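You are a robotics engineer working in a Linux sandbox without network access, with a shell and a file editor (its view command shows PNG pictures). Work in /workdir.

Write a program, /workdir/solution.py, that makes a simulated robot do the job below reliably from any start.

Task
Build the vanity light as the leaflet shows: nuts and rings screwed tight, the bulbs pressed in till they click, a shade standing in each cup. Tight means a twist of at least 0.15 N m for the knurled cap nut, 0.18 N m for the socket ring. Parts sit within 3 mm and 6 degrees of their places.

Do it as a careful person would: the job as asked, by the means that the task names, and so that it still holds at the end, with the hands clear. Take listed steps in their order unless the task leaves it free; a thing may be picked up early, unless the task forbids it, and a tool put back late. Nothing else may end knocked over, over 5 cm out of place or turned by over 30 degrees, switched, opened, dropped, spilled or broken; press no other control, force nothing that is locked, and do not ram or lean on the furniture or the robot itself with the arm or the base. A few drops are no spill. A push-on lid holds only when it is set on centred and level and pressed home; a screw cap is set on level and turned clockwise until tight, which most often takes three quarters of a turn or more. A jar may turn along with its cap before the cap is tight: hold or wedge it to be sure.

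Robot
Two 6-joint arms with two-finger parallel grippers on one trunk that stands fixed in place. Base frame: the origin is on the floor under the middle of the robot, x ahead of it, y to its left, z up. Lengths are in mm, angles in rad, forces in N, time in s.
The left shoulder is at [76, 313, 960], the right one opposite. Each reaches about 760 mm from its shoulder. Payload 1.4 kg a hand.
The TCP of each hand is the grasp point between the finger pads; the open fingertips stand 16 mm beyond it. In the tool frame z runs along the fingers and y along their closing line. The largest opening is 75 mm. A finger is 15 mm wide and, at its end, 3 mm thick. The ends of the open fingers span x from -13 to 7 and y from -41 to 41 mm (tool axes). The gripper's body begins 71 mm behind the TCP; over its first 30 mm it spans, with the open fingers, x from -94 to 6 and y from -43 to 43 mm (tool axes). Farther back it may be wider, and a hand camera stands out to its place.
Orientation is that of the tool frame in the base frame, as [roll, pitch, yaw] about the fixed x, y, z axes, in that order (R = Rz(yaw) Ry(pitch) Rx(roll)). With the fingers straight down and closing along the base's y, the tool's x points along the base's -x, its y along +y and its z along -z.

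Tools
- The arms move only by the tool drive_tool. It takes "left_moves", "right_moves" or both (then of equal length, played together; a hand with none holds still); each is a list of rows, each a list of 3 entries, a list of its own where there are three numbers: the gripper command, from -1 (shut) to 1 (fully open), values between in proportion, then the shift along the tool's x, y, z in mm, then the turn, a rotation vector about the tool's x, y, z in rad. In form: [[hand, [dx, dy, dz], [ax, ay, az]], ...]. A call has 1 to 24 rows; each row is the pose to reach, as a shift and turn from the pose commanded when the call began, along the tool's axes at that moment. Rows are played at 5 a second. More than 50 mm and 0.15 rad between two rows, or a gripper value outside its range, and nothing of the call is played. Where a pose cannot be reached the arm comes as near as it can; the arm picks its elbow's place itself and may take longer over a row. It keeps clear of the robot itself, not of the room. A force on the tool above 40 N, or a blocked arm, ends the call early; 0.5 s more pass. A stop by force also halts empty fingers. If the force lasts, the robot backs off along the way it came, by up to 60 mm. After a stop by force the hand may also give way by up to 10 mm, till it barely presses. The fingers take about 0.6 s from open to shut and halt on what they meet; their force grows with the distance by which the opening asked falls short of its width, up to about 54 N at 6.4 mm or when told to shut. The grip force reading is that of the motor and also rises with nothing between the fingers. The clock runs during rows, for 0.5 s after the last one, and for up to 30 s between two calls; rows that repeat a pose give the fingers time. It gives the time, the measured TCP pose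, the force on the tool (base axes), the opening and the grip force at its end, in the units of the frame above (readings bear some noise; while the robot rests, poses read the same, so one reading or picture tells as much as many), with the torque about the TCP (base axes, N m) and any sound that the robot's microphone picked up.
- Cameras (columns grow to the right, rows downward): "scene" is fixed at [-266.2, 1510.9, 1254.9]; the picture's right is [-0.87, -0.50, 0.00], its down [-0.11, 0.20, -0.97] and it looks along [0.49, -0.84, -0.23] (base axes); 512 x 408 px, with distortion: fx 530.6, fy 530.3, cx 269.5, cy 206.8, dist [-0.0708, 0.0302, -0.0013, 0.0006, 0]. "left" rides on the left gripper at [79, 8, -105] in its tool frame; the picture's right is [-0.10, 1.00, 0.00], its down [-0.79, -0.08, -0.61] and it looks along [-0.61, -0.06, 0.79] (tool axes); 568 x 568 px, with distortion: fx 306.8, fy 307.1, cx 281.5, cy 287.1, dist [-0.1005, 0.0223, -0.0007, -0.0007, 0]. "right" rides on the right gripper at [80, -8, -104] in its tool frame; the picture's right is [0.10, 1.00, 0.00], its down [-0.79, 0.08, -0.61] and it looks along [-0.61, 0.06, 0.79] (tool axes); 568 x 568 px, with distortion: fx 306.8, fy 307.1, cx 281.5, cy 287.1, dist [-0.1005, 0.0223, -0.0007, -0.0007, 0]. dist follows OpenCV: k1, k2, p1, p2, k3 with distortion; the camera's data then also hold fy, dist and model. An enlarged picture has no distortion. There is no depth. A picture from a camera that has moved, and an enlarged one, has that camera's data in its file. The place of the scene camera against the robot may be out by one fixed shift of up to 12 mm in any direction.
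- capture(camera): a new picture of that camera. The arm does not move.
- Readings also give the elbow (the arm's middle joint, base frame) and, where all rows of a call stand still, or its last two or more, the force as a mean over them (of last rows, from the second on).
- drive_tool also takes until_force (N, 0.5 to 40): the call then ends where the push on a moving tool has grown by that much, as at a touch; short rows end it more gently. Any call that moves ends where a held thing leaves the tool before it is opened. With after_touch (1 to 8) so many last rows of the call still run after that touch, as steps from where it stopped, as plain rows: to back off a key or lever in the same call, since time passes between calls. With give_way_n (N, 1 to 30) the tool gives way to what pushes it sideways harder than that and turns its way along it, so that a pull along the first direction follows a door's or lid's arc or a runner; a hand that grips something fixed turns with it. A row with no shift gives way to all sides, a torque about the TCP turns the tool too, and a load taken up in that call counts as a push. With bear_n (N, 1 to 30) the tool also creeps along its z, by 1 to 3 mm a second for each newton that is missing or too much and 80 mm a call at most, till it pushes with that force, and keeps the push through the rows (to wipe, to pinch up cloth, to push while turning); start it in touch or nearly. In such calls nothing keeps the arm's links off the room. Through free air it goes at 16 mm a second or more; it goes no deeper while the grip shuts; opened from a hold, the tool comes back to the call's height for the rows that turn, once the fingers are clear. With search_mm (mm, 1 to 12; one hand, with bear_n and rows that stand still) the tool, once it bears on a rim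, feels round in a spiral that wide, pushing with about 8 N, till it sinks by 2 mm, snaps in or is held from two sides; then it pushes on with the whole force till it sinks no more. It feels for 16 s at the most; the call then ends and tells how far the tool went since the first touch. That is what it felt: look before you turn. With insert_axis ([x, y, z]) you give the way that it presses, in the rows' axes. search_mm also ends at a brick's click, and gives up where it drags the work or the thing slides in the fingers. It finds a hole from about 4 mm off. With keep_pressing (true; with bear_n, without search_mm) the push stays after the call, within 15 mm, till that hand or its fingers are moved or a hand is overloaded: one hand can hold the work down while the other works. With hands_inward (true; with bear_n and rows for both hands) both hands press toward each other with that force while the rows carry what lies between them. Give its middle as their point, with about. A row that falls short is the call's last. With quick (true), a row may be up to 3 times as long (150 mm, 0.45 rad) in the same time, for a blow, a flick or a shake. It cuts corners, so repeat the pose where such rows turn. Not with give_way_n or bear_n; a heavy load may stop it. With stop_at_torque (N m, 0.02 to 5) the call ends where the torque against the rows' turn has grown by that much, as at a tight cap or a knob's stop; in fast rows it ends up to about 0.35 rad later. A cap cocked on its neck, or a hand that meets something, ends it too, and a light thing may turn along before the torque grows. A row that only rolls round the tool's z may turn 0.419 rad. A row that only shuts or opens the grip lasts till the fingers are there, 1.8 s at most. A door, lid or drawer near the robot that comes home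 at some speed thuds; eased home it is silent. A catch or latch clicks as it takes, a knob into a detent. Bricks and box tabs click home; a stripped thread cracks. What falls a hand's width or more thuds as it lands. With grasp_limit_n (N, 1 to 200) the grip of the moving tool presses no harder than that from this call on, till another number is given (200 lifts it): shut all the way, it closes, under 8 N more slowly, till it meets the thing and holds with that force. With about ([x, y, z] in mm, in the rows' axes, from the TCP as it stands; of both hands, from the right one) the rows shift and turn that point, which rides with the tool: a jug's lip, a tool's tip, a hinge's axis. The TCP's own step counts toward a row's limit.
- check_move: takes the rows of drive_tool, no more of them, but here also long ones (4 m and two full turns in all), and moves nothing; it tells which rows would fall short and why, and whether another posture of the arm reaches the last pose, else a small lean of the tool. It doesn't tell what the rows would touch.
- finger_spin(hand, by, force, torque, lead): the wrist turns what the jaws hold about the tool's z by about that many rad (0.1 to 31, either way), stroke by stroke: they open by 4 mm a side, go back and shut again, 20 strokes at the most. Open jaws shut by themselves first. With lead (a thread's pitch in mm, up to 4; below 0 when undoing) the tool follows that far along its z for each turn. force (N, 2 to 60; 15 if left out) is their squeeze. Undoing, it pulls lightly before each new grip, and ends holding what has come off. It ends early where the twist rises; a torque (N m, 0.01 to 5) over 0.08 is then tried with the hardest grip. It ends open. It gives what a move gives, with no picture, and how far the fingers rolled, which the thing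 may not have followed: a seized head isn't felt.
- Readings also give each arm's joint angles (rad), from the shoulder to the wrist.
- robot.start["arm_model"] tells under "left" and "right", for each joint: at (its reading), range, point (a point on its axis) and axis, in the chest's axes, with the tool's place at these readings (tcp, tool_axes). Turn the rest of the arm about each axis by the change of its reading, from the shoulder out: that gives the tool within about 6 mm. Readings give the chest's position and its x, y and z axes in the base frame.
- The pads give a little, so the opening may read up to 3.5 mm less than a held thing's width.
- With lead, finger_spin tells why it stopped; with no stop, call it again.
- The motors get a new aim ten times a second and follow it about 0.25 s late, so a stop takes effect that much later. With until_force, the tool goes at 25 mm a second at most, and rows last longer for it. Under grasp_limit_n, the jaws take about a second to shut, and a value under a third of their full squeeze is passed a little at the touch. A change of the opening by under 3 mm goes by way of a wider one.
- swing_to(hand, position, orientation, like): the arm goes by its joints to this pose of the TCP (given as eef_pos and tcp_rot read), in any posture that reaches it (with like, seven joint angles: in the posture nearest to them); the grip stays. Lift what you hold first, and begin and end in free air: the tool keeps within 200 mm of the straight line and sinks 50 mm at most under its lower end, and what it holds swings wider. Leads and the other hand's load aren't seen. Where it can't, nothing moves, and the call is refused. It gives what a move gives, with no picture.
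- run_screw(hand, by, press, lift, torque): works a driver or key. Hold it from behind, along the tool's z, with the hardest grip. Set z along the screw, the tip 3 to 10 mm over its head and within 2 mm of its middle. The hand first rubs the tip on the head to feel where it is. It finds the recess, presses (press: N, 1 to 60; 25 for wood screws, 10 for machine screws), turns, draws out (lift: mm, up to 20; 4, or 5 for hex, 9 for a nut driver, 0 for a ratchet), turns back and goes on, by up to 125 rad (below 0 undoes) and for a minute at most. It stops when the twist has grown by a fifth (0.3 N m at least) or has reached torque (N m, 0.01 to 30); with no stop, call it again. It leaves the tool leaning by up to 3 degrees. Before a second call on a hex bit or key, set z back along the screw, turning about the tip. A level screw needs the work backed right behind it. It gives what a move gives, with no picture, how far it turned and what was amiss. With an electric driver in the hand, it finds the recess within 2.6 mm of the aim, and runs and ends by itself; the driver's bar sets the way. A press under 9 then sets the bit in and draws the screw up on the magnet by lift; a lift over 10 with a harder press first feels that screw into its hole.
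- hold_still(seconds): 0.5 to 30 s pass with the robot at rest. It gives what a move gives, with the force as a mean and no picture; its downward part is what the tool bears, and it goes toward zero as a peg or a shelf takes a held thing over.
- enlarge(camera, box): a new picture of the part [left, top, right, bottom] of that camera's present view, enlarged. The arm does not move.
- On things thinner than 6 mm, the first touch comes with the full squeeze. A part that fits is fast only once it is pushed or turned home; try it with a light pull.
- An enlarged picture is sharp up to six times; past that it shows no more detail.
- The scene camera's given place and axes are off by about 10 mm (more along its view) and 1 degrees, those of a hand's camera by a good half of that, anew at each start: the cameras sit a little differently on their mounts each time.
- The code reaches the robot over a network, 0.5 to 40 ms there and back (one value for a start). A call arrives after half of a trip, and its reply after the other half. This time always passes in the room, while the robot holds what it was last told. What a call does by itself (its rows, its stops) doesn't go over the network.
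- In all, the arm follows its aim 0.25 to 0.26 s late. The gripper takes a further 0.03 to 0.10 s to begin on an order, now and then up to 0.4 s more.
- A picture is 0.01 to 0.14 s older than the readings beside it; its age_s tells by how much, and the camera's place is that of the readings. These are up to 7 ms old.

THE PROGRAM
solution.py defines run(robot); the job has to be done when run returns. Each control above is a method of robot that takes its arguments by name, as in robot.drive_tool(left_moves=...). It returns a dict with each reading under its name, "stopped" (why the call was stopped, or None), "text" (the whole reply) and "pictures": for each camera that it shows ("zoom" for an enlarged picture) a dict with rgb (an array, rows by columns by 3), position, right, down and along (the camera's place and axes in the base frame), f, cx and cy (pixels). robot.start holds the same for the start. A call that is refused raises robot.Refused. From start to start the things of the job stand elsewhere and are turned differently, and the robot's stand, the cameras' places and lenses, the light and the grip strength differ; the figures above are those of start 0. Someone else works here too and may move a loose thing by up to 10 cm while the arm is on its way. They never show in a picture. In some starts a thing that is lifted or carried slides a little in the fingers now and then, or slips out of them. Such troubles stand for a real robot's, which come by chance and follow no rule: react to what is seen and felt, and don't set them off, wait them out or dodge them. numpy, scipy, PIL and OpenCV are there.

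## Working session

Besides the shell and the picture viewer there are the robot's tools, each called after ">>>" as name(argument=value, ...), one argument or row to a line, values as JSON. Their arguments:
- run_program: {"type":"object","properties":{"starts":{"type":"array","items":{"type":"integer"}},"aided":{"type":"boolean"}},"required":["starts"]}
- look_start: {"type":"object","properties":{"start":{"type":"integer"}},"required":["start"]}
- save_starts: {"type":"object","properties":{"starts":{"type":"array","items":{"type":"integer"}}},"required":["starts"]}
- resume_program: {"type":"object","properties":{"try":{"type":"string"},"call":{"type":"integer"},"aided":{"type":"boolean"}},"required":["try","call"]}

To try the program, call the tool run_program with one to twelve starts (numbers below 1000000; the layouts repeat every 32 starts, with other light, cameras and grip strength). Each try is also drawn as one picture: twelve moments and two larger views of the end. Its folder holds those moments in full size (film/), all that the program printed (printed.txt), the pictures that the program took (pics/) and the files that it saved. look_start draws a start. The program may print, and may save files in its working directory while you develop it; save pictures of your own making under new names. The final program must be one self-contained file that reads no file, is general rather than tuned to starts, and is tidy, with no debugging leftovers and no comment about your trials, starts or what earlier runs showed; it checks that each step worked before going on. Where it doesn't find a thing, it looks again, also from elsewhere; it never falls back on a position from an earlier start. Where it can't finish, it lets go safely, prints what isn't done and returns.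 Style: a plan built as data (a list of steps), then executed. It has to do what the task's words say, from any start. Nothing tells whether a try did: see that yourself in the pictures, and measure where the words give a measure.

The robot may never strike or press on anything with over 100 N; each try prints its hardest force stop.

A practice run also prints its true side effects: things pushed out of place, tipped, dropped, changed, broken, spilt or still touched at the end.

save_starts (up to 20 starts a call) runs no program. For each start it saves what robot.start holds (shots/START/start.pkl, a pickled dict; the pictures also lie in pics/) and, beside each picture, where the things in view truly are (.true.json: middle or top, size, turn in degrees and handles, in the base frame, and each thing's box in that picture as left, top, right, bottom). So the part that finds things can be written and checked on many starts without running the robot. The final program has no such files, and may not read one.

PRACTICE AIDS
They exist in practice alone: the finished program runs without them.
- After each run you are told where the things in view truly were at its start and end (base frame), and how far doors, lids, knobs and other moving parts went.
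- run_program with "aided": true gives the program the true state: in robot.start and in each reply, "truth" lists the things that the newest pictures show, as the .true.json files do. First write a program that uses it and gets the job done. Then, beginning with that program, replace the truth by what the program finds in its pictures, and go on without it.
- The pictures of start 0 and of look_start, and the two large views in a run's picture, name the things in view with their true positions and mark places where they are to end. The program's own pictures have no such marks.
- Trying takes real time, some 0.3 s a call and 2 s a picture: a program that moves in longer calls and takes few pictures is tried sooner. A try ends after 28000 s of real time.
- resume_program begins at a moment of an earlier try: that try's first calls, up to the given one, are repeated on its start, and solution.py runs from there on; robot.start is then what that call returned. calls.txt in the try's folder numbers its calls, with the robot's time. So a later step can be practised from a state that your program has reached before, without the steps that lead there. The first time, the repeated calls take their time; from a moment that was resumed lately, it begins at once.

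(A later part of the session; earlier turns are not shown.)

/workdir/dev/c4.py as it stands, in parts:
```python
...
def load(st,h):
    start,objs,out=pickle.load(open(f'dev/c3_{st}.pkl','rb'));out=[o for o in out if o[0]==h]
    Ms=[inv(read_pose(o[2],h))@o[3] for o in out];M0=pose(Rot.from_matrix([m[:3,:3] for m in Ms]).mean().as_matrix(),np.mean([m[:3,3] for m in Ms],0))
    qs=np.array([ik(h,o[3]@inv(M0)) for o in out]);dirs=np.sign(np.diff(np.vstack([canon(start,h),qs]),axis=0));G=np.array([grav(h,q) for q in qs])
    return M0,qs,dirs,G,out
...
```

```bash
cd /workdir; cat dev/src/b_shapes.py
```

```text
# --------------------------------------------------------------------------
# Shapes: solids for clearance and for what hides what, edges for the cameras
# --------------------------------------------------------------------------

SKIN = 0.4  # an edge point is not hidden by the solid that it lies on
CIRCLE = about(UP, np.linspace(0, 2 * np.pi, 32, endpoint=False))[:, :2, 0]


class Tube:
    """An upright cylinder, hollow if it has a bore."""

    def __init__(self, radius, low, high, bore=-np.inf, at=(0, 0)):
        self.radius, self.low, self.high, self.bore, self.at = radius, low, high, bore, np.array(at)

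    def distance(self, points):
        radial = length(points[..., :2] - self.at)
        side = np.maximum(radial - self.radius, self.bore - radial)
        end = np.maximum(points[..., 2] - self.high, self.low - points[..., 2])
        return np.hypot(np.maximum(side, 0), np.maximum(end, 0)) + np.minimum(np.maximum(side, end), 0)

    def hides(self, points, eye):
        sight = eye - points + 1e-9
        ends = (np.array([[self.low + SKIN], [self.high - SKIN]]) - points[:, 2]) / sight[:, 2]
        enter, leave = np.maximum(ends.min(0), 0), np.minimum(ends.max(0), 1)
        start, way = points[:, :2] - self.at, sight[:, :2]
        nearest = np.clip(-(start * way).sum(1) / (way * way).sum(1), enter, leave)
        radial = length(start + np.array([enter, leave, nearest])[..., None] * way)
        return (enter < leave) & (radial[2] < self.radius - SKIN) & (radial.max(0) > self.bore + SKIN)


class Hull:
    """The convex solid around some corners."""

    def __init__(self, corners):
        planes = np.unique(ConvexHull(corners).equations.round(5) + 0.0, axis=0)
        self.normals, self.offsets = planes[:, :3], planes[:, 3]

    def distance(self, points):
        outside = points @ self.normals.T + self.offsets
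        return length(np.maximum(outside, 0)) + np.minimum(outside.max(-1), 0)

    def hides(self, points, eye):
        closing = (eye - points) @ self.normals.T + 1e-9
        crossing = -(points @ self.normals.T + self.offsets + SKIN) / closing
        return np.where(closing < 0, crossing, 0).max(1).clip(0) < np.where(closing > 0, crossing, 1).min(1).clip(None, 1)


def corners_of(low, high):
    return np.stack(np.meshgrid(*zip(low, high), indexing='ij'), -1).reshape(8, 3).astype(float)


class Shape:
    """A body made of solids, with sample points on the edges that it shows."""

    def __init__(self):
        self.solids = []
        self.points = np.zeros((0, 3))
        self.tangents = np.zeros((0, 3))
        self.walls = np.zeros((0, 4))  # points on the axes of round walls, and their radii
        self.domes = []

    def edge(self, points, tangents):
        self.points = np.vstack([self.points, points])
        self.tangents = np.vstack([self.tangents, np.broadcast_to(tangents, points.shape)])
        return self

    def line(self, start, end, count):
        way = np.subtract(end, start, dtype=float)
        return self.edge(start + np.outer((np.arange(count) + 0.5) / count, way), unit(way))

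    def circle(self, radius, z, x=0, count=32):
        spokes = about(UP, (np.arange(count) + 0.5) * 2 * np.pi / count)
        return self.edge(spokes[..., 0] * radius + [x, 0, z], spokes[..., 1])

    def wall(self, radius, low, high, x=0, count=10):
        heights = low + (high - low) * (np.arange(count) + 0.5) / count
        self.walls = np.vstack([self.walls, [(x, 0, z, radius) for z in heights]])
        return self

    def dome(self, radius, low, rise):
        self.domes.append((low * UP, np.array([radius, radius, rise])))
        return self.solid(Tube(radius * 0.7, low - 1, low + rise * 0.72))

    def solid(self, solid):
        self.solids.append(solid)
        return self

    def tube(self, radius, bore, height):
        self.circle(radius, height).circle(bore, height).circle(radius, 0).wall(radius, 0, height)
        return self.solid(Tube(radius, 0, height, bore))

    def box(self, half_x, half_y, low, high, counts):
        corners = corners_of((-half_x, -half_y, low), (half_x, half_y, high))
        for step, count in zip((4, 2, 1), counts):
            for i in range(8):
                if not i & step:
                    self.line(corners[i], corners[i + step], count)
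        return self.solid(Hull(corners))

    def edges(self, eye):
        """Points and tangents of the edges and outlines, as seen from the eye."""
        centres, radius = self.walls[:, :3], self.walls[:, 3:]
        sight = eye - centres
        half_angle = np.arccos(np.minimum(radius[:, 0] / length(sight[:, :2]), 1))
        points, tangents = [self.points], [self.tangents]
        for side in (1, -1):
            angle = np.arctan2(sight[:, 1], sight[:, 0]) + side * half_angle
            points.append(centres + radius * np.c_[np.cos(angle), np.sin(angle), 0 * angle])
            tangents.append(0 * centres + UP)
        for centre, radii in self.domes:
            sight = (eye - centre) / radii
            first = unit(np.cross(sight, UP))
            spokes = CIRCLE @ [first, unit(np.cross(sight, first))]
            rim = sight / (sight @ sight) + spokes * np.sqrt(max(1 - 1 / (sight @ sight), 0))
            points.append((centre + rim * radii)[rim[:, 2] > 0])
            tangents.append(unit(np.cross(sight, spokes) * radii)[rim[:, 2] > 0])
        return np.vstack(points), np.vstack(tangents)

    def skin(self):
        """Points all over the shape's outside."""
        return np.vstack([self.points] + [self.edges(1e4 * way)[0][len(self.points):] for way in (AHEAD, LEFT)])

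    def bounds(self):
        """Middle and radius of a ball around the shape."""
        skin = self.skin()
        middle = (skin.min(0) + skin.max(0)) / 2
        return middle, length(skin - middle).max()

    def distance(self, points):
        return np.min([solid.distance(points) for solid in self.solids], 0)

    def hides(self, points, eye):
        return np.any([solid.hides(points, eye) for solid in self.solids], 0)


SOCKETS, STUDS = (-110.0, 0.0, 110.0), (-55.0, 55.0)
PAN_TOP, STUD_TOP, SOCKET_TOP = 29.1, 49.5, 91.4
BAR_THICKNESS, SLEEVE_HEIGHT, CUP_FLOOR, TONGUE = 8.8, 19.7, 3.8, 12.3


def base_shape():
    base = Shape().box(182, 34, 0, 11.4, (36, 10, 2)).box(159.7, 24.45, 11.4, PAN_TOP, (36, 8, 3))
    for x in SOCKETS:
        base.solid(Tube(10.45, PAN_TOP, SOCKET_TOP, at=(x, 0)))
        base.wall(10.4, PAN_TOP, 57, x, 8).wall(10.45, 81, SOCKET_TOP, x, 6)
        base.circle(10.45, SOCKET_TOP, x).circle(10.45, 81, x, 20)
        for side in (-1, 1):
            base.line((x - 6.2, side * 2.7, SOCKET_TOP), (x + 6.2, side * 2.7, SOCKET_TOP), 4)
            base.line((x + side * 6.2, -2.7, SOCKET_TOP), (x + side * 6.2, 2.7, SOCKET_TOP), 2)
    for x in STUDS:
        base.solid(Tube(2.85, PAN_TOP, STUD_TOP, at=(x, 0))).wall(2.85, PAN_TOP, STUD_TOP, x, 8)
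    return base


def bar_shape():
    bar = Shape().box(165, 28, 0, BAR_THICKNESS, (36, 10, 2))
    for x in SOCKETS:
        bar.circle(11.2, BAR_THICKNESS, x)
    for x in STUDS:
        bar.circle(3.8, BAR_THICKNESS, x, 10)
    return bar


def bulb_shape():
    bulb = Shape().box(6.3, 2.2, 0, TONGUE, (6, 3, 7)).solid(Tube(7.8, TONGUE, 45.9))
    bulb.circle(7.86, TONGUE, count=20).circle(7.7, 21, count=20).wall(7.86, TONGUE, 21, count=4)
    return bulb.wall(7.64, 21, 45.9).dome(7.64, 45.9, 7.4)


def table_shape():
    """The table top; its origin is the middle of the near edge."""
    table = Shape().solid(Hull(corners_of((0, -340, -45), (900, 340, 0))))
    return table.line((0, -330, 0), (0, 330, 0), 120).line((0, 340, 0), (500, 340, 0), 30).line(
        (0, -340, 0), (500, -340, 0), 30)


def leaflet_shape(side):
    """One half of the leaflet on its stand; its origin is the lower corner."""
    profile = [(0, 0), (150, 280), (450, 280), (450, 0)]
    half = Shape().solid(Hull([(x, y, z) for x, z in profile for y in (0, -side * 240)]))
    return half.line((0, 0, 0), (107, 0, 200), 40).line((0, 0, 1), (0, -side * 80, 1), 24)


SHAPES = {
    'base': base_shape(),
    'table': table_shape(),
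    'left leaflet': leaflet_shape(1),
    'right leaflet': leaflet_shape(-1),
    'rack': Shape().box(78, 14.9, 0, 12.8, (24, 8, 3)),
    'bar': bar_shape(),
    'nut': Shape().circle(11.4, 0).wall(11.4, 0, 12.4).solid(Tube(11.4, 0, 12.4)).dome(11.4, 12.4, 6.9),
    'sleeve': Shape().tube(14.9, 11.26, SLEEVE_HEIGHT),
    'cup': Shape().tube(28.45, 26.3, 15.85).circle(11.3, CUP_FLOOR).solid(Tube(28, 0, CUP_FLOOR, 11.3)),
    'ring': Shape().tube(16.15, 10.83, 25.6),
    'bulb': bulb_shape(),
    'shade': Shape().tube(24.54, 20.8, 84.6),
}
BOUNDS = {kind: shape.bounds() for kind, shape in SHAPES.items()}

# A finger in tool axes, level by level: z, x of its back edge, thickness.
FINGER = np.array([(16, -5, 3), (11, -10, 3.6), (5, -15, 4.8), (-2, -22, 6.6), (-10, -29, 9), (-19, -37, 12),
                   (-29, -45, 16), (-40, -59, 21), (-52, -88, 25), (-64, -95, 25)], float)
FINGER_FRONT = 7.0
PINCH = np.array([-1.0, 0.0, 8.0])  # where the axis of a held part crosses the pads
FULL_OPENING = 75.0


def hand_balls():
    """Balls that fill a hand: x, y, z, radius, and the side of the finger they move with."""
    balls = []
    for z, back, thickness in FINGER:
        along = np.linspace(back, FINGER_FRONT, int((FINGER_FRONT - back) / 14) + 3)
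        for side in (-1, 1):
            balls += [(x, side * thickness, z, 0, side) for x in along]
            balls += [(x, 0, z, 0, side) for x in (back, FINGER_FRONT)]
    balls += [(x, y, -83, 15, 0) for x in np.linspace(-82, -6, 5) for y in np.linspace(-31, 31, 4)]
    balls += [(-44, 0, z, 35, 0) for z in (-110, -140, -170)]
    balls += [(x, 0, -112, 7, 0) for x in (0, 15, 30, 45, 60)]
    return np.array(balls + [(81, 0, -108, 20, 0)], float)


HAND_BALLS = hand_balls()
FINGERTIPS = HAND_BALLS[:, 2] > 0


def hand_shape(opening):
    """The solids of a hand that can block a camera's view."""
    hand = Shape().solid(Hull(corners_of((-97, -46, -100), (9, 46, -62)))).solid(Tube(36, -240, -90, at=(-44, 0)))
    for side in (-1, 1):
        hand.solid(Hull([(x, side * (opening / 2 + y), z + 1.5) for z, back, thickness in FINGER[[0, 7, 9]]
                         for x in (back - 2, FINGER_FRONT + 2) for y in (0.5, thickness + 2)]))
    return hand
```

```bash
cd /workdir; cat dev/src/c_vision.py dev/src/d_belief.py
```

```text
# --------------------------------------------------------------------------
# Pictures: fitting a known shape to the edges in one view
# --------------------------------------------------------------------------

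Outline = namedtuple('Outline', 'points pixels normals motion')
Sighting = namedtuple('Sighting', 'pose information gradient quality count')


class View:
    """A picture of an arm's camera."""

    def __init__(self, picture, arm):
        self.arm = arm
        self.rgb = np.asarray(picture['rgb'], np.uint8)
        self.size = np.array(self.rgb.shape[1::-1])
        self.focal = np.array([picture['f'], picture.get('fy', picture['f'])])
        self.centre = np.array([picture['cx'], picture['cy']])
        self.distortion = np.array(picture.get('dist', np.zeros(5)), float)
        self.fields = {}

    def project(self, points):
        """Pixels of points given in the camera's axes."""
        depth = np.maximum(points[..., 2], 1)
        x, y = points[..., 0] / depth, points[..., 1] / depth
        k1, k2, p1, p2, _ = self.distortion
        square = np.minimum(x * x + y * y, 3)
        gain = 1 + square * (k1 + k2 * square)
        bent = [x * gain + 2 * p1 * x * y + p2 * (square + 2 * x * x),
                y * gain + 2 * p2 * x * y + p1 * (square + 2 * y * y)]
        return np.stack(bent, -1) * self.focal + self.centre

    def contains(self, points, margin=5):
        pixels = self.project(points)
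        return (points[..., 2] > 25) & ((pixels > margin) & (pixels < self.size - 1 - margin)).all(-1)

    def indices(self, pixels):
        column, row = np.moveaxis(np.clip(pixels + 0.5, 0, self.size - 1).astype(int), -1, 0)
        return row, column

    def yellow(self, points):
        """How much more green than blue the picture has at these points."""
        colours = np.log(self.rgb[self.indices(self.project(points))] + 10.0)
        return colours[..., 1] - colours[..., 2]

    def field(self, blur):
        """Edge direction at each pixel as a double angle; clear edges have length 127."""
        level = max(0, round(2 * np.log2(blur)))
        if level not in self.fields:
            blur = 2 ** (level / 2)
            image = cv2.GaussianBlur(self.rgb.astype(np.float32), (0, 0), blur) * np.float32(blur / 8)
            across, down = cv2.Sobel(image, -1, 1, 0), cv2.Sobel(image, -1, 0, 1)
            xx, xy, yy = (np.einsum('ijk,ijk->ij', a, b) for a, b in ((across, across), (across, down), (down, down)))
            self.fields[level] = (np.dstack([xx - yy, 2 * xy]) * (127 / (xx + yy + 50))[..., None]).astype(np.int8)
        return self.fields[level]

    def agreement(self, pixels, normals, blur):
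        """From -1 to 1: how well the picture's edges run across these normals."""
        found = self.field(blur)[self.indices(pixels)]
        x, y = normals[..., 0], normals[..., 1]
        return (found[..., 0] * (x * x - y * y) + found[..., 1] * (2 * x * y)) / 127

    def nearest_edges(self, outline, reach):
        """Offset along each normal to the likeliest edge, and that edge's contrast."""
        steps = np.arange(-reach - 2.5, reach + 2.51, 0.5)
        normals = outline.normals[:, None]
        probes = outline.pixels[:, None] + steps[:, None] * normals
        profile = np.mean([cv2.remap(self.rgb, np.float32(probes + side * normals[..., ::-1] * [-1, 1]), None,
                                     cv2.INTER_LINEAR, borderMode=cv2.BORDER_REPLICATE)
                           for side in (-1.5, -0.5, 0.5, 1.5)], 0)
        profile = cv2.GaussianBlur(profile, (7, 1), 1.4)[:, 3:-3]
        slope = length(profile[:, 2:] - profile[:, :-2])
        middle, steps = slope[:, 1:-1], steps[5:-5]
        peaks = (middle >= slope[:, :-2]) & (middle > slope[:, 2:])
        merit = peaks * middle / (middle + 15) * np.exp(-0.5 * (steps / (0.6 * reach)) ** 2)
        rows, best = np.arange(len(merit)), merit.argmax(1)
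        before, peak, after = (slope[rows, best + i] for i in range(3))
        offsets = steps[best] + 0.25 * (before - after) / np.minimum(before - 2 * peak + after, -1e-6)
        found = merit[rows, best] > 0
        return np.where(found, offsets, 0), peak * found

    def outline(self, shape, seen, blockers):
        """The visible edges of a shape whose pose in the camera's axes is `seen`.

        `motion` tells how far each edge moves along its normal for a twist of the shape.
        """
        eye = inverse(seen)[:3, 3]
        points, tangents = shape.edges(eye)
        shown = self.contains(carry(seen, points))
        points, tangents = points[shown], tangents[shown]
        shown = ~shape.hides(points, eye)
        for other, from_camera in blockers:
            shown &= ~other.hides(carry(from_camera @ seen, points), from_camera[:3, 3])
        points, tangents = points[shown], tangents[shown]
        pixels = self.project(carry(seen, points))
        slopes = np.stack([self.project(carry(seen, points + 0.01 * axis)) - pixels for axis in np.eye(3)], -1) / 0.01
        normals = unit(np.einsum('nij,nj->ni', slopes, tangents))[:, ::-1] * [-1, 1]
        shift = np.einsum('ni,nij->nj', normals, slopes)
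        return Outline(points, pixels, normals, np.c_[shift, np.cross(points, shift)])


FEWEST_EDGES = 16


def search_coarsely(view, shape, seen, spread, blockers, budget):
    """Tries ever finer grids of poses within three times the spread's columns."""
    while True:
        outline = view.outline(shape, seen, blockers)
        if len(outline.points) < FEWEST_EDGES:
            return seen
        spread = spread @ np.linalg.svd(outline.motion @ spread, full_matrices=False)[2].T
        sizes = np.percentile(np.abs(outline.motion @ spread), 92, axis=0) + 1e-9
        if sizes.max() < 1:
            return seen
        step = 2.0
        while np.prod(2 * np.round(3 * sizes / step) + 1) > budget:
            step *= 1.15
        counts = np.round(3 * sizes / step)
        grid = np.stack(np.meshgrid(*[np.arange(-n, n + 1) for n in counts]), -1).reshape(-1, 6) * step / sizes
        grid = grid[length(grid) < 3.6]
        few = slice(None, None, len(outline.points) // 130 + 1)
        trials = seen @ twisted(grid @ spread.T)
        merit = np.concatenate([
            view.agreement(view.project(carry(some, outline.points[few])), outline.normals[few], step / 2).mean(1)
            for some in np.array_split(trials, len(trials) // 1000 + 1)])
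        seen = trials[np.argmax(merit - 0.006 * length(grid) ** 2)]
        spread = spread * np.minimum(0.7, 0.33 * step / sizes)


def track(view, shape, expected, covariance, blockers, budget=5000):
    """The pose near the expected one that fits the picture best; None if too little shows."""
    covariance = covariance + 1e-10 * np.eye(6)
    seen = search_coarsely(view, shape, expected, np.linalg.cholesky(covariance), blockers, budget)
    for reach in (4, 3, 3, 2, 2):
        outline = view.outline(shape, seen, blockers)
        count = len(outline.points)
        if count < FEWEST_EDGES:
            return None
        offsets, contrast = view.nearest_edges(outline, reach)
        noise = 0.3 + 0.06 * np.median(length(outline.motion[:, :3]))
        trust = contrast / (contrast + 12) / noise ** 2 / np.sqrt(count)
        pull = twist_of(inverse(seen) @ expected)
        step = np.zeros(6)
        for _ in range(4):
            weights = trust / (1 + ((offsets - outline.motion @ step) / (noise + reach / 8)) ** 2)
            information = outline.motion.T @ (outline.motion * weights[:, None])
            gradient = outline.motion.T @ (weights * offsets)
            step = np.linalg.solve(np.eye(6) + covariance @ information, covariance @ gradient + pull)
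        seen = seen @ twisted(step)
    missed = offsets - outline.motion @ step
    on_edge = view.agreement(outline.pixels + offsets[:, None] * outline.normals, outline.normals, 1)
    quality = np.mean(on_edge * (np.abs(missed) < 0.5 + 2 * noise) * (contrast > 0))
    return Sighting(seen, information, gradient - information @ step, quality, count)


# --------------------------------------------------------------------------
# What is believed: a Kalman filter over the poses of things and the arms' errors
# --------------------------------------------------------------------------

class Belief:
    def __init__(self):
        self.covariance = np.zeros((0, 0))
        self.members = []

    def enrol(self, member, size):
        """Adds unknowns that belong to a member and returns their place."""
        known = len(self.covariance)
        self.covariance = np.pad(self.covariance, (0, size))
        self.members.append(member)
        return slice(known, known + size)

    def renew(self, block, covariance, keep=0.0):
        """Forgets what was known about a block, but for the part to keep."""
        self.covariance[block] *= keep
        self.covariance[:, block] *= keep
        self.covariance[block, block] += (1 - keep ** 2) * covariance

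    def relation(self, camera, thing):
        """A thing's pose in a camera's axes, and how its twist depends on the unknowns."""
        sensitivity = adjoint(inverse(thing.pose())) @ (thing.sensitivity() - camera.sensitivity())
        return inverse(camera.pose()) @ thing.pose(), sensitivity

    def learn(self, camera, thing, sighting):
        taken = np.zeros(len(self.covariance))
        for _ in range(3):
            expected, sensitivity = self.relation(camera, thing)
            shared = self.covariance @ sensitivity.T
            gain = shared @ np.linalg.inv(np.eye(6) + sighting.information @ sensitivity @ shared)
            surprise = twist_of(inverse(expected) @ sighting.pose) + sensitivity @ taken
            step = gain @ (sighting.information @ surprise + sighting.gradient) - taken
            for member in self.members:
                member.absorb(step[member.block])
            taken += step
        self.covariance -= gain @ sighting.information @ shared.T
        self.covariance = (self.covariance + self.covariance.T) / 2


class Frame:
    """An uncertain pose that stands in the room or rides on a parent."""

    def __init__(self, belief, where, spread, parent=None, axes=None):
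        self.belief = belief
        self.block = belief.enrol(self, 6)
        self.put(where, spread, parent, axes)

    def put(self, where, spread, parent=None, axes=None):
        """Sets the pose anew; the spread is that of a twist in `axes`, upright ones by default."""
        self.parent = parent
        self.anchor = inverse(parent.pose()) @ where if parent else where
        root = adjoint(inverse(where) @ (pose(where[:3, 3]) if axes is None else axes)) * spread
        self.belief.renew(self.block, root @ root.T)

    def pose(self):
        return self.parent.pose() @ self.anchor if self.parent else self.anchor

    def sensitivity(self):
        """The twist in the room for a unit change of each unknown."""
        result = self.parent.sensitivity() if self.parent else np.zeros((6, len(self.belief.covariance)))
        result[:, self.block] += adjoint(self.pose())
        return result

    def absorb(self, step):
        self.anchor = self.anchor @ twisted(step)


def on_table(shift, yaw=0.002):
    """The spread of a thing that rests on a level surface."""
    return np.array([shift, shift, 0.1, 0.002, 0.002, yaw])


class Thing(Frame):
    def __init__(self, belief, kind, where, spread, parent=None):
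        super().__init__(belief, where, spread, parent)
        self.kind, self.shape = kind, SHAPES[kind]
        self.radius = BOUNDS[kind][1]
        self.fitted = False

    def middle(self):
        return carry(self.pose(), BOUNDS[self.kind][0])
```

```bash
cd /workdir; cat dev/src/e_arm.py dev/src/f_scene.py
```

```text
# --------------------------------------------------------------------------
# One arm: where it truly is, and how to move it in spite of its friction
# --------------------------------------------------------------------------

OFFSET_SPREAD = np.array([0.015, 0.015, 0.015, 0.04, 0.04, 0.04])
SAG_SPREAD = np.array([0.001, 0.002, 0.002, 0.007, 0.007, 0.007])  # rad per N m
WOBBLE_SPREAD = np.array([0.0011, 0.0013, 0.0016, 0.002, 0.002, 0.002])  # play and reading noise
FRICTION_LAG = np.array([[5, 21, 14, 15, 11, 11], [-5, -28, -19, -15, -11, -11]]) / 1000  # rising, falling
STIFFNESS = np.array([80, 80, 80, 10, 10, 10])  # N m per rad
ROW_SHIFT, ROW_TURN, ROWS_PER_CALL = 48.0, 0.145, 24


def spaced(waypoints, pace):
    """Joints along a path, one set a row, at most `pace` mm apart and slower at both ends."""
    waypoints = np.array(waypoints)
    fine = np.vstack([waypoints[:1]] + [np.linspace(a, b, 9)[1:] for a, b in zip(waypoints, waypoints[1:])])
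    travel = np.r_[0, np.cumsum(row_sizes(fine) + 1e-9)]
    rows = int(travel[-1] / pace) + 2
    speed = np.minimum(1, np.minimum(np.arange(rows) + 1, rows - np.arange(rows)) / 2)
    marks = np.cumsum(speed) / speed.sum() * travel[-1]
    return np.array([np.interp(marks, travel, column) for column in fine.T]).T


def row_sizes(path):
    """The tool's steps along a path of joints; a turn counts like the shift that takes as long."""
    tools = chain(path)[0]
    steps = inverse(tools[:-1]) @ tools[1:]
    turns = Rotation.from_matrix(steps[:, :3, :3]).magnitude()
    return np.maximum(length(steps[:, :3, 3]), turns * ROW_SHIFT / ROW_TURN)


class Arm:
    """`joints` are as read and `aim` as commanded; `pose` is the tool's believed true pose."""

    def __init__(self, robot, side, belief):
        self.robot, self.side, self.belief = robot, side, belief
        self.sign = 1 if side == 'left' else -1
        self.given_mount = pose((60, 300 * self.sign, 960))
        self.mount = Frame(belief, self.given_mount, (12, 7, 7, 0.01, 0.014, 0.003))
        self.block = belief.enrol(self, 18)
        self.errors = np.zeros((3, 6))  # offset, sag and wobble of each joint
        belief.renew(self.block, np.diag(np.r_[OFFSET_SPREAD, SAG_SPREAD, WOBBLE_SPREAD] ** 2))
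        self.joints, self.opening = self.read_joints(robot.start), robot.start[side + '_grip_width']
        self.aim, self.grip, self.lag = self.joints, FULL_OPENING, FRICTION_LAG.copy()
        self.held = None
        picture = robot.start['pictures'][side]
        axes = Rotation.from_matrix(np.c_[picture['right'], picture['down'], picture['along']]).as_matrix()
        lens = self.pose() @ inverse(self.given_pose(self.joints)) @ pose(picture['position'], axes)
        self.camera = Frame(belief, lens, (4, 4, 10, 0.006, 0.006, 0.006), self, lens)

    # Where the arm is

    def given_pose(self, joints):
        return self.given_mount @ chain(joints)[0]

    def true_joints(self, joints):
        offset, sag, wobble = self.errors
        return joints + offset + sag * gravity_torques(joints) + wobble

    def pose(self, joints=None):
        return self.mount.pose() @ chain(self.true_joints(self.joints if joints is None else joints))[0]

    def solve(self, tool):
        """The joint readings at which the tool truly has this pose."""
        true = joints_for(inverse(self.mount.pose()) @ tool)
        guess = 2 * true - self.true_joints(true)
        return guess + true - self.true_joints(guess)

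    def twists(self):
        return adjoint(self.mount.pose()) @ joint_twists(self.true_joints(self.joints))

    def sensitivity(self):
        result, twists = self.mount.sensitivity(), self.twists()
        result[:, self.block] += np.hstack([twists, twists * gravity_torques(self.joints), twists])
        return result

    def absorb(self, step):
        self.errors += step.reshape(3, 6)

    def read_joints(self, reply):
        """The joints that fit both the angle readings and the pose reading."""
        angles = np.array(reply[self.side + '_joint angles'])[[0, 1, 3, 4, 5, 6]]
        joints = (angles - np.array([0, 0, 1, 1, 1, 0]) * np.pi / 2) * [-self.sign, 1, 1, 1, self.sign, self.sign]
        axes = Rotation.from_euler('xyz', reply[self.side + '_tcp_rot']).as_matrix()
        tool, scale = chain(joints)[0], np.repeat([0.003, 1], 3)
        miss = twist_of(inverse(self.given_mount @ tool) @ pose(reply[self.side + '_eef_pos'], axes)) * scale
        slopes = scale[:, None] * (adjoint(inverse(tool)) @ joint_twists(joints))
        return joints + np.linalg.solve(slopes.T @ slopes + np.eye(6), slopes.T @ miss)

    def assume(self, joints, opening):
        """Takes the arm to be at these joints; the farther it went, the more its wobble changed."""
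        keep = 0.85 * np.exp(-length(joints - self.joints) / 0.3)
        self.belief.renew(slice(self.block.stop - 6, self.block.stop), np.diag(WOBBLE_SPREAD ** 2), keep)
        self.errors[2] *= keep
        self.joints, self.opening = joints, opening

    def note(self, reply):
        self.assume(self.read_joints(reply), reply[self.side + '_grip_width'])
        self.reply = reply

    # How it moves

    def swing(self, joints):
        """A free move that also makes the commanded pose known again."""
        tool = self.given_pose(joints)
        self.robot.swing_to(hand=self.side, position=tool[:3, 3].tolist(),
                            orientation=Rotation.from_matrix(tool[:3, :3]).as_euler('xyz').tolist())
        self.aim = joints
        self.note(self.robot.hold_still(seconds=0.8))

    def drive(self, aims, **options):
        """Commands these joints, a row each, with the present grip."""
        aims = np.vstack([self.aim, aims])
        aims[:, 2] = np.maximum(aims[:, 2], STRAIGHT_ELBOW + 0.05)
        while (long := np.flatnonzero(row_sizes(aims) > ROW_SHIFT)).size:
            aims = np.insert(aims, long + 1, (aims[long] + aims[long + 1]) / 2, 0)
        for some in np.array_split(aims[1:], (len(aims) - 2) // ROWS_PER_CALL + 1):
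            steps = [twist_of(step) for step in inverse(chain(self.aim)[0]) @ chain(some)[0]]
            rows = [[2 * self.grip / FULL_OPENING - 1, step[:3].tolist(), step[3:].tolist()] for step in steps]
            reply = self.robot.drive_tool(**{self.side + '_moves': rows}, **options)
            self.note(reply)
            self.aim = some[-1]
            if reply['stopped']:
                self.aim = self.joints
                raise Trouble(f'the {self.side} arm was stopped: {reply["stopped"]}')

    def follow(self, path, free=True):
        """Makes the readings follow these joints by leading each joint by its friction lag."""
        aim, at, way, aims = self.aim, self.joints, np.zeros(6), []
        for joints in path:
            moving = np.abs(joints - at) > 0.0003
            way = np.where(moving, np.sign(joints - at), way)
            aim = np.where(moving, joints + np.where(way > 0, *self.lag), aim)
            at = np.where(moving, joints, at)
            aims.append(aim)
        self.drive(aims + aims[-1:])
        if free:
            lag = np.clip(self.aim - self.joints, *np.sort([0.3 * FRICTION_LAG, 1.8 * FRICTION_LAG], 0))
            self.lag = np.where([way > 0, way < 0], lag, self.lag)

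    def go(self, waypoints, pace=36.0, free=True):
        self.follow(spaced([self.joints] + list(waypoints), pace), free)

    def set_grip(self, opening, force=None):
        self.grip = float(np.clip(opening, 0, FULL_OPENING))
        self.drive([self.aim], **({'grasp_limit_n': force} if force else {}))

    # What it sees

    def picture(self):
        return View(self.robot.capture(camera=self.side)['pictures'][self.side], self)

    def close_up(self, wide, point, span):
        """An enlarged picture of `span` mm around a point; `wide` is any full view of this camera."""
        seen = carry(inverse(self.camera.pose()), point)
        half = np.clip(wide.focal[0] * span / 2 / length(seen), wide.size[0] / 12, wide.size[0] / 2 - 1)
        middle = np.clip(wide.project(seen), half, wide.size - half)
        box = np.r_[middle - half, middle + half].round().tolist()
        return View(self.robot.enlarge(camera=self.side, box=box)['pictures']['zoom'], self)


# --------------------------------------------------------------------------
# The scene: all things and both arms, what a picture says of them, and what is in the way
# --------------------------------------------------------------------------

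GOOD_FIT = 0.4
ROBOT_BODY = Hull(corners_of((-200, -500, 0), (135, 500, 895)))


class Scene:
    def __init__(self, robot):
        self.belief = Belief()
        self.arms = [Arm(robot, side, self.belief) for side in ('left', 'right')]
        self.things = []
        self.base = None

    def add(self, kind, where, spread, parent=None):
        self.things.append(Thing(self.belief, kind, where, spread, parent))
        return self.things[-1]

    def other(self, arm):
        return self.arms[arm is self.arms[0]]

    def hands(self, camera):
        return [(hand_shape(arm.opening), inverse(arm.pose()) @ camera) for arm in self.arms]

    def blockers(self, camera, middle, radius, leave_out=None):
        """The things that may hide a ball from a camera, each with the camera's pose in its axes."""
        eye, sight = camera[:3, 3], middle - camera[:3, 3]
        found = []
        for thing in self.things:
            centre = thing.middle()
            share = np.clip((centre - eye) @ sight / (sight @ sight), 0, 1)
            near = length(eye + share * sight - centre) < thing.radius + radius
            if near and thing is not leave_out and thing.kind != 'table':
                found.append((thing.shape, inverse(thing.pose()) @ camera))
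        return found

    def sight(self, view, thing, budget=5000):
        expected, sensitivity = self.belief.relation(view.arm.camera, thing)
        covariance = sensitivity @ self.belief.covariance @ sensitivity.T
        camera = view.arm.camera.pose()
        blockers = self.hands(camera) + self.blockers(camera, thing.middle(), thing.radius, thing)
        return track(view, thing.shape, expected, covariance, blockers, budget)

    def observe(self, view, things, budget=5000):
        """Learns from one picture; returns how well each thing fitted that should show in it."""
        fits = {}
        for thing in things:
            sighting = self.sight(view, thing, budget)
            if sighting:
                fits[thing] = sighting.quality
                if sighting.quality > GOOD_FIT:
                    self.belief.learn(view.arm.camera, thing, sighting)
        return fits
```

```bash
cd /workdir; cat dev/src/g_survey.py dev/x_survey.py dev/s3.py dev/u.py
```

```text
# --------------------------------------------------------------------------
# Finding things whose place is unknown, in many views at once
# --------------------------------------------------------------------------

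Snapshot = namedtuple('Snapshot', 'view from_base hands')
Find = namedtuple('Find', 'quality kind where')

TILE, CELL = 48.0, 3.0
FOOT_RADIUS = {'nut': 11.4, 'sleeve': 14.9, 'cup': 28.5, 'ring': 16.2, 'bulb': 7.9, 'shade': 24.6}
GOLDEN_CORE = {'nut': 8 * UP, 'bulb': 35 * UP}


def grid(*ranges):
    return [values.ravel() for values in np.meshgrid(*ranges, indexing='ij')]


def tipped(kind, tilt):
    """A part tilted from upright, with its middle over the origin and its lowest point level with it."""
    where = pose(rotation=about(LEFT, tilt)) @ pose(-BOUNDS[kind][0])
    return shifted(where, -carry(where, SHAPES[kind].skin())[:, 2].min() * UP)


def fallen_poses(kind):
    """The ways in which a part can lie when it does not stand upright."""
    tilts = {'bulb': (1.57, 1.15), 'nut': (1.57, 2.3), 'cup': ()}.get(kind, (1.57,))
    yaws = np.arange(0, 2 * np.pi if kind in ('bulb', 'nut') else np.pi, np.pi / 8)
    poses = [pose(rotation=about(UP, yaw)) @ tipped(kind, tilt) for tilt in tilts for yaw in yaws]
    return poses + [tipped(kind, np.pi)] * (kind == 'cup')


def goldenness(views, points):
    """From 0 for wood to 1 for brass or yellow: how the points look on average."""
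    return np.mean([np.clip((view.yellow(carry(inverse(camera), points)) - view.wood) / 0.7, 0, 1)
                    for view, camera, _ in views], 0)


class Survey:
    """Pictures from several places, each with its camera's pose relative to the base."""

    def __init__(self, scene):
        self.scene, self.snapshots = scene, []

    def keep(self, view):
        camera = view.arm.camera.pose()
        view.fields.clear()
        table = carry(inverse(camera) @ self.scene.base.pose(), np.c_[tuple(grid(range(-320, 321, 20), range(-270, 0, 20), [0]))])
        view.wood = np.median(view.yellow(table[view.contains(table)])) if view.contains(table).any() else 0.35
        self.snapshots.append(Snapshot(view, inverse(self.scene.base.pose()) @ camera, self.scene.hands(camera)))

    def views_of(self, points, radius, count):
        """The nearest views that show most of the points, with their cameras and blockers."""
        middle, found = points.mean(0), []
        cameras = self.scene.base.pose() @ np.array([snapshot.from_base for snapshot in self.snapshots])
        for i in np.argsort(length(cameras[:, :3, 3] - middle)):
            view, _, hands = self.snapshots[i]
            seen = carry(inverse(cameras[i]), points)
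            shown = view.contains(seen, 10)
            if shown.mean() > 0.6 and len(found) < count:
                blockers = hands + self.scene.blockers(cameras[i], middle, radius)
                for shape, from_camera in blockers:
                    shown &= ~shape.hides(carry(from_camera, seen), from_camera[:3, 3])
                if shown.mean() > 0.6:
                    found.append((view, cameras[i], blockers))
        return found

    def fit(self, kind, where, spread):
        """Refines a guessed pose over the views and rates it."""
        middle, radius = BOUNDS[kind]
        middle = carry(where, middle)
        root = adjoint(inverse(where) @ pose(middle)) * spread
        covariance = root @ root.T
        views = self.views_of(middle + np.array([[0, 0, 15.0]]), radius, 7)
        for _ in range(2):
            ratings = []
            for view, camera, blockers in views:
                slack = np.diag([0.3, 0.3, 0.3, 0, 0, 0]) ** 2
                sighting = track(view, SHAPES[kind], inverse(camera) @ where, covariance + slack, blockers, 1500)
                if sighting:
                    ratings.append((sighting.quality, min(sighting.count, 60)))
                if sighting and sighting.quality > 0.3:
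                    information = np.linalg.solve(np.eye(6) + sighting.information @ slack, sighting.information)
                    gain = np.linalg.solve(np.eye(6) + covariance @ information, covariance)
                    step = twist_of(inverse(where) @ camera @ sighting.pose)
                    where = where @ twisted(covariance @ np.linalg.solve(covariance + slack + 1e-10 * np.eye(6), step))
                    covariance = gain
            quality = sum(q * n for q, n in ratings) / (sum(n for _, n in ratings) + 20)
            if quality < 0.25:
                break
        return Find(quality, kind, where)

    def free(self, points, margin):
        """Whether points keep this far from all known things that stand on the table."""
        gaps = [np.minimum(thing.shape.distance(carry(inverse(thing.pose()), points)),
                           length((points - thing.middle())[:, :2]) - FOOT_RADIUS.get(thing.kind, 0))
                for thing in self.scene.things if thing.kind != 'table']
        return np.min(gaps, 0) > margin

    def tiles(self):
        """Patches of free table: the cells of each and the views that show it."""
        across = np.arange(0, TILE, CELL)
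        patch = np.c_[tuple(grid(across, across, [0]))]
        found = []
        for corner in zip(*grid(np.arange(0, 560, TILE), np.arange(-360, 360, TILE), [0])):
            cells = carry(self.scene.table.pose(), patch + corner)
            cells = cells[self.free(cells + 14 * UP, 1.5)]
            views = self.views_of(cells[::7] + 12 * UP, TILE, 6) if len(cells) else []
            if views:
                found.append((cells, views))
        return found

    @staticmethod
    def best_cell(kind, rest, cells, views):
        """The score and pose of the cell at which a part in this resting pose best explains the views."""
        if kind in GOLDEN_CORE:
            cells = cells[goldenness(views, cells + carry(rest, GOLDEN_CORE[kind])) > 0.45]
        if not len(cells):
            return 0, rest
        middle, scores = cells.mean(0), [np.zeros(len(cells))]
        for view, camera, _ in views:
            seen = inverse(camera) @ shifted(rest, middle)
            outline = view.outline(SHAPES[kind], seen, [])
            if len(outline.points) >= FEWEST_EDGES:
                few = np.linspace(0, len(outline.points) - 1, 36).astype(int)
                points = carry(seen, outline.points[few]) + ((cells - middle) @ camera[:3, :3])[:, None]
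                scores.append(view.agreement(view.project(points), outline.normals[few], 1.4).mean(1))
        score = np.sum(scores, 0) / (len(scores) - 0.5)
        return score.max(), shifted(rest, cells[score.argmax()])

    def search(self, kind, rests, tiles, spread, count):
        """Fits the most promising guesses for one kind of part."""
        guesses = [self.best_cell(kind, rest, cells, views) for cells, views in tiles for rest in rests]
        guesses.sort(key=lambda guess: -guess[0])
        chosen = []
        for score, where in guesses:
            new = all(length(twist_of(inverse(other) @ where) * [1, 1, 1, 30, 30, 0]) > 8 for other in chosen[:count])
            if len(chosen) < count and score > 0.12 and new:
                chosen.append(where)
        finds = [self.fit(kind, where, spread) for where in chosen]
        return [self.best_spin(find, spread) if kind == 'bulb' and find.quality > 0.3 else find for find in finds]

    def best_spin(self, find, spread):
        """Tries a bulb in all turns about its own axis."""
        spread = np.maximum(spread / 2, np.r_[0, 0, 0, 0.2 * np.abs(find.where[:3, 2])])
        spins = pose(rotation=about(UP, np.arange(6) * np.pi / 6))
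        return max((self.fit(find.kind, find.where @ spin, spread) for spin in spins), key=lambda fit: fit.quality)

    def accept(self, finds, missing):
        """Adds the best finds that do not overlap to the scene and takes them off the missing list."""
        for quality, kind, where in sorted(finds, key=lambda find: -find.quality):
            sure = quality > (0.37 if kind in GOLDEN_CORE else 0.45)
            if kind in missing and sure and self.free(carry(where, BOUNDS[kind][0][None]), 3)[0]:
                missing.remove(kind)
                self.scene.add(kind, where, resting_spread(kind, where, 1.2))

    def find_parts(self, missing):
        """Looks for upright parts, the large ones first as they hide others, then for fallen ones."""
        rounds = [({'shade', 'cup'}, False), ({'ring', 'sleeve'}, False), (FOOT_RADIUS, False), (FOOT_RADIUS, True)]
        for kinds, fallen in rounds:
            sought = sorted(set(missing) & set(kinds))
            tiles = self.tiles() if sought else []
            spread = np.repeat([2.5, 0.15], 3) if fallen else on_table(2)
            self.accept([find for kind in sought for find in self.search(
                kind, fallen_poses(kind) if fallen else [np.eye(4)], tiles, spread, missing.count(kind) + 6)], missing)


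def resting_spread(kind, where, shift):
    if abs(where[2, 2]) > 0.98:
        return on_table(shift, 0.01 if kind in ('bar', 'rack') else 0.002)
    return np.array([shift, shift, 1, 0.04, 0.04, 0.06])
import pickle
VIEWS=[(-60,0,-.5,.7,450),(-40,30,-1.3,.5,380),(-50,60,.1,.45,330),(-20,-20,-.8,.85,300),(-170,40,.45,.25,330),(-150,230,0,.25,340),(70,260,0,.65,370),(-70,260,-1.3,.5,360),(-10,200,-.7,.45,330)]
def grid(*ranges): return [a.ravel() for a in np.meshgrid(*ranges,indexing='ij')]
def viewpoint(arm,target,heading,slant,distance):
    a,b,c=grid(np.linspace(-.6,.6,9),np.linspace(-.1,.5,7),np.linspace(-.2,.3,6))
    axes=tool_axes(heading+a,slant+b-.21);way=tool_axes(heading+a,slant+b)[...,2]
    T=pose(target-(distance*(1+c))[:,None]*way-axes@[80,0,-105],axes);q=arm.solve(T)
    cost=a*a+2*b*b+4*c*c+100*~((joint_room(q)>.05)&(T[:,2,3]>900)&(T[:,0,3]>170))
    if cost.min()<100: return q[cost.argmin()]
def run(robot):
    s=Scene(robot);log=[];tr=robot.start['truth'][0]['centre'];b=np.array([tr[0]+220,tr[1],740])
    for arm in s.arms:
        for i,(x,y,a,sl,d) in enumerate(VIEWS):
            q=viewpoint(arm,(b if i else np.array([560,-40,740]))+[x,y*arm.sign,0],a*arm.sign,sl,d)
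            if q is None: print('skip',arm.side,i);continue
            if i==0: arm.swing(q)
            else: arm.go([q])
            c=robot.capture(camera=arm.side);log.append((arm.side,i,arm.reply,c['pictures'][arm.side],c.get('truth'),q,arm.aim))
        arm.go([arm.solve(pose([300,450*arm.sign,1020],tool_axes(0,.2)))])
    pickle.dump((robot.start,log),open('log.pkl','wb'))
from u import *
PARTS=['nut']*2+['sleeve','cup','ring','bulb','shade']*3
for st in map(int,sys.argv[1:]):
    t0=time.time();s,sv,truth=calibrated(st);W=inverse(true_shift(s));b=s.base.pose();B=b@pose(rotation=about(UP,np.pi/2))
    for kind,where,spread in (('table',B@pose([-280,0,0]),on_table(8,.01)),('left leaflet',B@pose([70,195,0]),[12,12,.1,.002,.04,.005]),('right leaflet',B@pose([70,-195,0]),[12,12,.1,.002,.04,.005]),('rack',b@pose([0,-90,0]),on_table(10,.03)),('bar',b@pose([0,-220,0]),on_table(25,.05))):
        f=sv.fit(kind,where,spread);t=s.add(kind,f.where,on_table(1));print(kind,'%.2f'%f.quality,twist_of(inverse(B)@f.where)[[0,1,4,5]],end='; ')
        if kind=='table': s.table=t
    print();missing=list(PARTS);acc=sv.accept
    def spy(finds,missing):
        n=len(s.things);acc(finds,missing);got=[f for f in finds if any(np.allclose(f.where,t.pose()) for t in s.things[n:])]
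        print('  taken',' '.join('%s%.2f'%(f.kind[:2],f.quality) for f in got));rest=sorted([f for f in finds if not any(f is g for g in got) and all(length(f.where[:2,3]-g.where[:2,3])>15 for g in got)],key=lambda f:-f.quality)
        print('  rest',' '.join('%s%.2f(%d,%d)'%(f.kind[:2],f.quality,*f.where[:2,3]) for f in rest[:7]))
    sv.accept=spy;sv.find_parts(missing)
    err=[]
    for t in truth:
        c=[length(carry(W,x.middle())-t['centre']) for x in s.things if x.kind==NAMES[t['name']]];err.append(min(c+[99]))
    print(st,'missing',missing,'err',np.round(err,1),'%.1f s'%(time.time()-t0))
    sheet([overlay(s,v,cam=s.base.pose()@fb,hands=h)[:380] for v,fb,h in sv.snapshots[::2]],3)
import os;os.environ['OMP_NUM_THREADS']='1';os.environ['OPENBLAS_NUM_THREADS']='1'
import pickle,sys,time,glob
from lib import *
np.set_printoptions(precision=2,suppress=True,linewidth=190)
NAMES={'cover bar':'bar','stem sleeve':'sleeve','shade cup':'cup','opal shade':'shade','knurled cap nut':'nut','socket ring':'ring','capsule bulb':'bulb'}
class FakeRobot:
    def __init__(s,start): s.start=start
def load_survey(st):
    start,log=pickle.load(open(sorted(glob.glob(f'/workdir/runs/*_start{st}/log.pkl'))[-1],'rb'));s=Scene(FakeRobot(start));views=[];truth=[]
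    for side,i,reply,pic,tr,q,aim in log:
        arm=s.arms[side=='right'];arm.note(reply);views.append(View(pic,arm));views[-1].joints=arm.joints;views[-1].opening=arm.opening
        for t in (tr or [])+start['truth']:
            if not any(t['name']==u['name'] and np.hypot(*np.subtract(t['centre'],u['centre'])[:2])<5 for u in truth): truth.append(t)
    for a in s.arms: a.assume(a.read_joints(start),75)
    return s,views,truth,log
def overlay(s,view,things=None,k=1,cam=None,hands=None):
    if cam is None: cam=view.arm.camera.pose();hands=s.hands(cam)
    im=cv2.resize(view.rgb,None,fx=k,fy=k,interpolation=cv2.INTER_CUBIC)
    for t in things or s.things:
        o=view.outline(t.shape,inverse(cam)@t.pose(),s.blockers(cam,t.middle(),t.radius,t)+hands)
        for p in o.pixels: cv2.circle(im,tuple(np.int32(((p+.5)*k-.5)*16)),14,(0,255,0) if t.kind!='base' else (0,120,255),-1,cv2.LINE_AA,4)
    return im
def sheet(ims,cols,name='m'):
    ims=list(ims);H=max(i.shape[0] for i in ims);W=max(i.shape[1] for i in ims);M=np.zeros((-(-len(ims)//cols)*H,cols*W,3),np.uint8)
    for k,im in enumerate(ims): r,c=divmod(k,cols);M[r*H:r*H+im.shape[0],c*W:c*W+im.shape[1]]=im
    cv2.imwrite(f'/workdir/view/{name}.png',M[...,::-1])
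def calibrated(st):
    s,views,truth,log=load_survey(st)
    s.base=s.add('base',pose([560,-40,740],about(UP,-np.pi/2)),on_table(55,.03))
    sv=Survey(s)
    for v in views:
        with posed(v): s.observe(v,[s.base],40000);sv.keep(v)
    return s,sv,truth
import contextlib
@contextlib.contextmanager
def posed(v):
    home=v.arm.joints,v.arm.opening;v.arm.assume(v.joints,v.opening);yield;v.arm.assume(*home)
def true_shift(s):
    b=s.base.pose();t=np.array([round((b[0,3]-40)/50)*50+40.4,round((b[1,3]-20)/50)*50+19.8,740]);return b@inverse(pose(t,about(UP,-np.pi/2)))
```

View /workdir/start0/pics/000_scene.png

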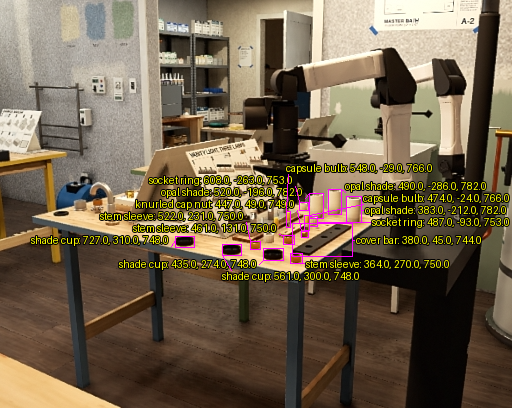

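```bash
cd /workdir; ls runs runs/009_start0 runs/009_start0/film shots | head -100; python3 - <<'E'
import json,glob
for st in range(16):
    fs=glob.glob(f'shots/{st}/**/*.true.json',recursive=True)
    seen=[]
    for f in fs:
        d=json.load(open(f))
        L=d if isinstance(d,list) else d.get('things',d)
        for t in L:
            if not any(t['name']==u['name'] and abs(t['centre'][0]-u['centre'][0])+abs(t['centre'][1]-u['centre'][1])<5 for u in seen): seen.append(t)
    print(st,' '.join('%s(%d,%d)'%(t['name'].split()[-1][:3],t['centre'][0],t['centre'][1]) for t in sorted(seen,key=lambda t:t['name'])))
E
```

```text
runs:
002_start1
003_start9
004_start9
005_start9
006_start14
006_start15
006_start2
006_start8
007_start14
007_start2
007_start9
008_start2
009_start0
009_start1
009_start14
009_start15
009_start7
009_start8

runs/009_start0:
calls.txt
film
film.png
log.pkl
pics
printed.txt
solution.py

runs/009_start0/film:
00_0s.png
01_5s.png
02_12s.png
03_18s.png
04_23s.png
05_29s.png
06_29s.png
07_37s.png
08_43s.png
09_51s.png
10_56s.png
11_56s.png

shots:
0
1
10
11
12
13
14
15
2
3
4
5
6
7
8
9
0 bul(548,-29) bul(474,-24) bar(380,45) nut(447,49) nut(394,-282) sha(520,-196) sha(383,-212) sha(490,-286) cup(435,274) cup(561,300) cup(727,310) rin(608,-263) rin(487,-93) sle(364,270) sle(461,131) sle(522,231)
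1 bul(237,226) bul(247,287) bar(272,16) nut(362,203) nut(346,-48) sha(266,-196) sha(471,-213) sha(708,-204) cup(349,80) cup(432,359) cup(621,361) rin(433,41) rin(411,-35) sle(303,248) sle(354,321) sle(512,359)
2 bul(344,-298) bul(297,-300) bar(311,-72) nut(379,59) nut(510,-293) sha(354,-361) sha(405,-282) sha(692,-353) cup(336,181) cup(490,229) cup(557,145) rin(455,-187) rin(390,-199) sle(464,122) sle(423,180) sle(397,-34)
3 bul(632,-77) bul(430,-188) bar(368,14) nut(530,-20) nut(671,-292) sha(368,-206) sha(473,-256) sha(587,-258) cup(401,312) cup(506,192) cup(685,299) rin(443,-62) rin(546,-177) sle(503,117) sle(442,121) sle(555,266)
4 bul(561,-294) bul(410,-253) bar(328,-80) nut(628,177) nut(347,-315) sha(421,-349) sha(501,-326) sha(697,-382) cup(321,211) cup(455,210) cup(561,164) rin(437,-199) rin(340,-379) sle(399,144) sle(412,45) sle(342,139)
5 bul(495,-133) bul(492,-43) bar(328,-30) nut(404,179) nut(694,-311) sha(372,-275) sha(504,-279) sha(585,-287) cup(407,77) cup(466,178) cup(741,267) rin(461,-186) rin(413,-124) sle(340,243) sle(398,3) sle(527,251)
6 bul(507,233) bul(326,241) bar(320,18) nut(402,108) nut(407,-251) sha(334,-223) sha(485,-270) sha(567,-254) cup(411,294) cup(689,299) cup(590,293) rin(425,-204) rin(454,-105) sle(421,198) sle(279,282) sle(486,0)
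7 bul(549,-166) bul(530,-102) bar(362,-94) nut(437,64) nut(428,-312) sha(437,-401) sha(539,-348) sha(452,-250) cup(483,199) cup(585,182) cup(752,201) rin(433,-41) rin(352,-341) sle(488,120) sle(538,-11) sle(429,-103)
8 bul(475,72) bul(449,-141) bar(319,-30) nut(462,185) nut(386,-256) sha(455,-335) sha(308,-327) sha(587,-340) cup(330,230) cup(425,254) cup(636,227) rin(381,-318) rin(304,-256) sle(511,263) sle(405,131) sle(409,69)
9 bul(456,64) bul(614,179) bar(369,-19) nut(433,13) nut(680,-300) sha(489,-228) sha(536,-304) sha(613,-264) cup(435,238) cup(523,249) cup(627,245) rin(458,-308) rin(463,-155) sle(362,201) sle(454,146) sle(447,-51)
10 bul(492,-40) bul(563,111) bar(327,-79) nut(306,237) nut(405,20) sha(329,-374) sha(442,-272) sha(571,-366) cup(445,191) cup(543,197) cup(472,31) rin(496,-378) rin(444,-196) sle(386,127) sle(334,189) sle(308,124)
11 bul(428,-198) bul(342,-116) bar(271,-105) nut(433,-112) nut(374,-428) sha(350,-259) sha(358,-364) sha(488,-373) cup(336,152) cup(422,136) cup(529,180) rin(273,-399) rin(253,-324) rin(357,-10) sle(270,152) sle(395,54)
12 bul(584,-16) bul(436,-243) bar(309,-40) nut(475,161) nut(371,55) sha(377,-289) sha(449,-164) sha(511,-298) cup(377,246) cup(478,236) cup(575,248) rin(696,-296) rin(406,113) sle(676,221) sle(472,82) sle(343,164)
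13 bul(590,-316) bar(371,-99) nut(522,105) nut(442,12) sha(432,-365) sha(511,-301) sha(735,-337) cup(372,211) cup(530,182) cup(619,222) rin(436,-112) rin(457,-183) rin(341,-335) sle(467,222) sle(404,115) sle(498,56)
14 bul(497,-49) bul(444,-329) bar(424,-3) nut(490,293) nut(480,-260) sha(544,-197) sha(770,-302) sha(635,-258) cup(414,260) cup(633,252) cup(741,241) rin(571,-333) rin(537,-279) sle(566,180) sle(492,-124) sle(496,73)
15 bul(490,-46) bul(457,143) bar(323,12) nut(686,300) nut(539,-318) sha(485,-241) sha(599,-268) sha(569,-194) cup(322,254) cup(424,292) cup(621,295) rin(417,-140) rin(304,-237) sle(421,192) sle(395,119) sle(498,224)
```

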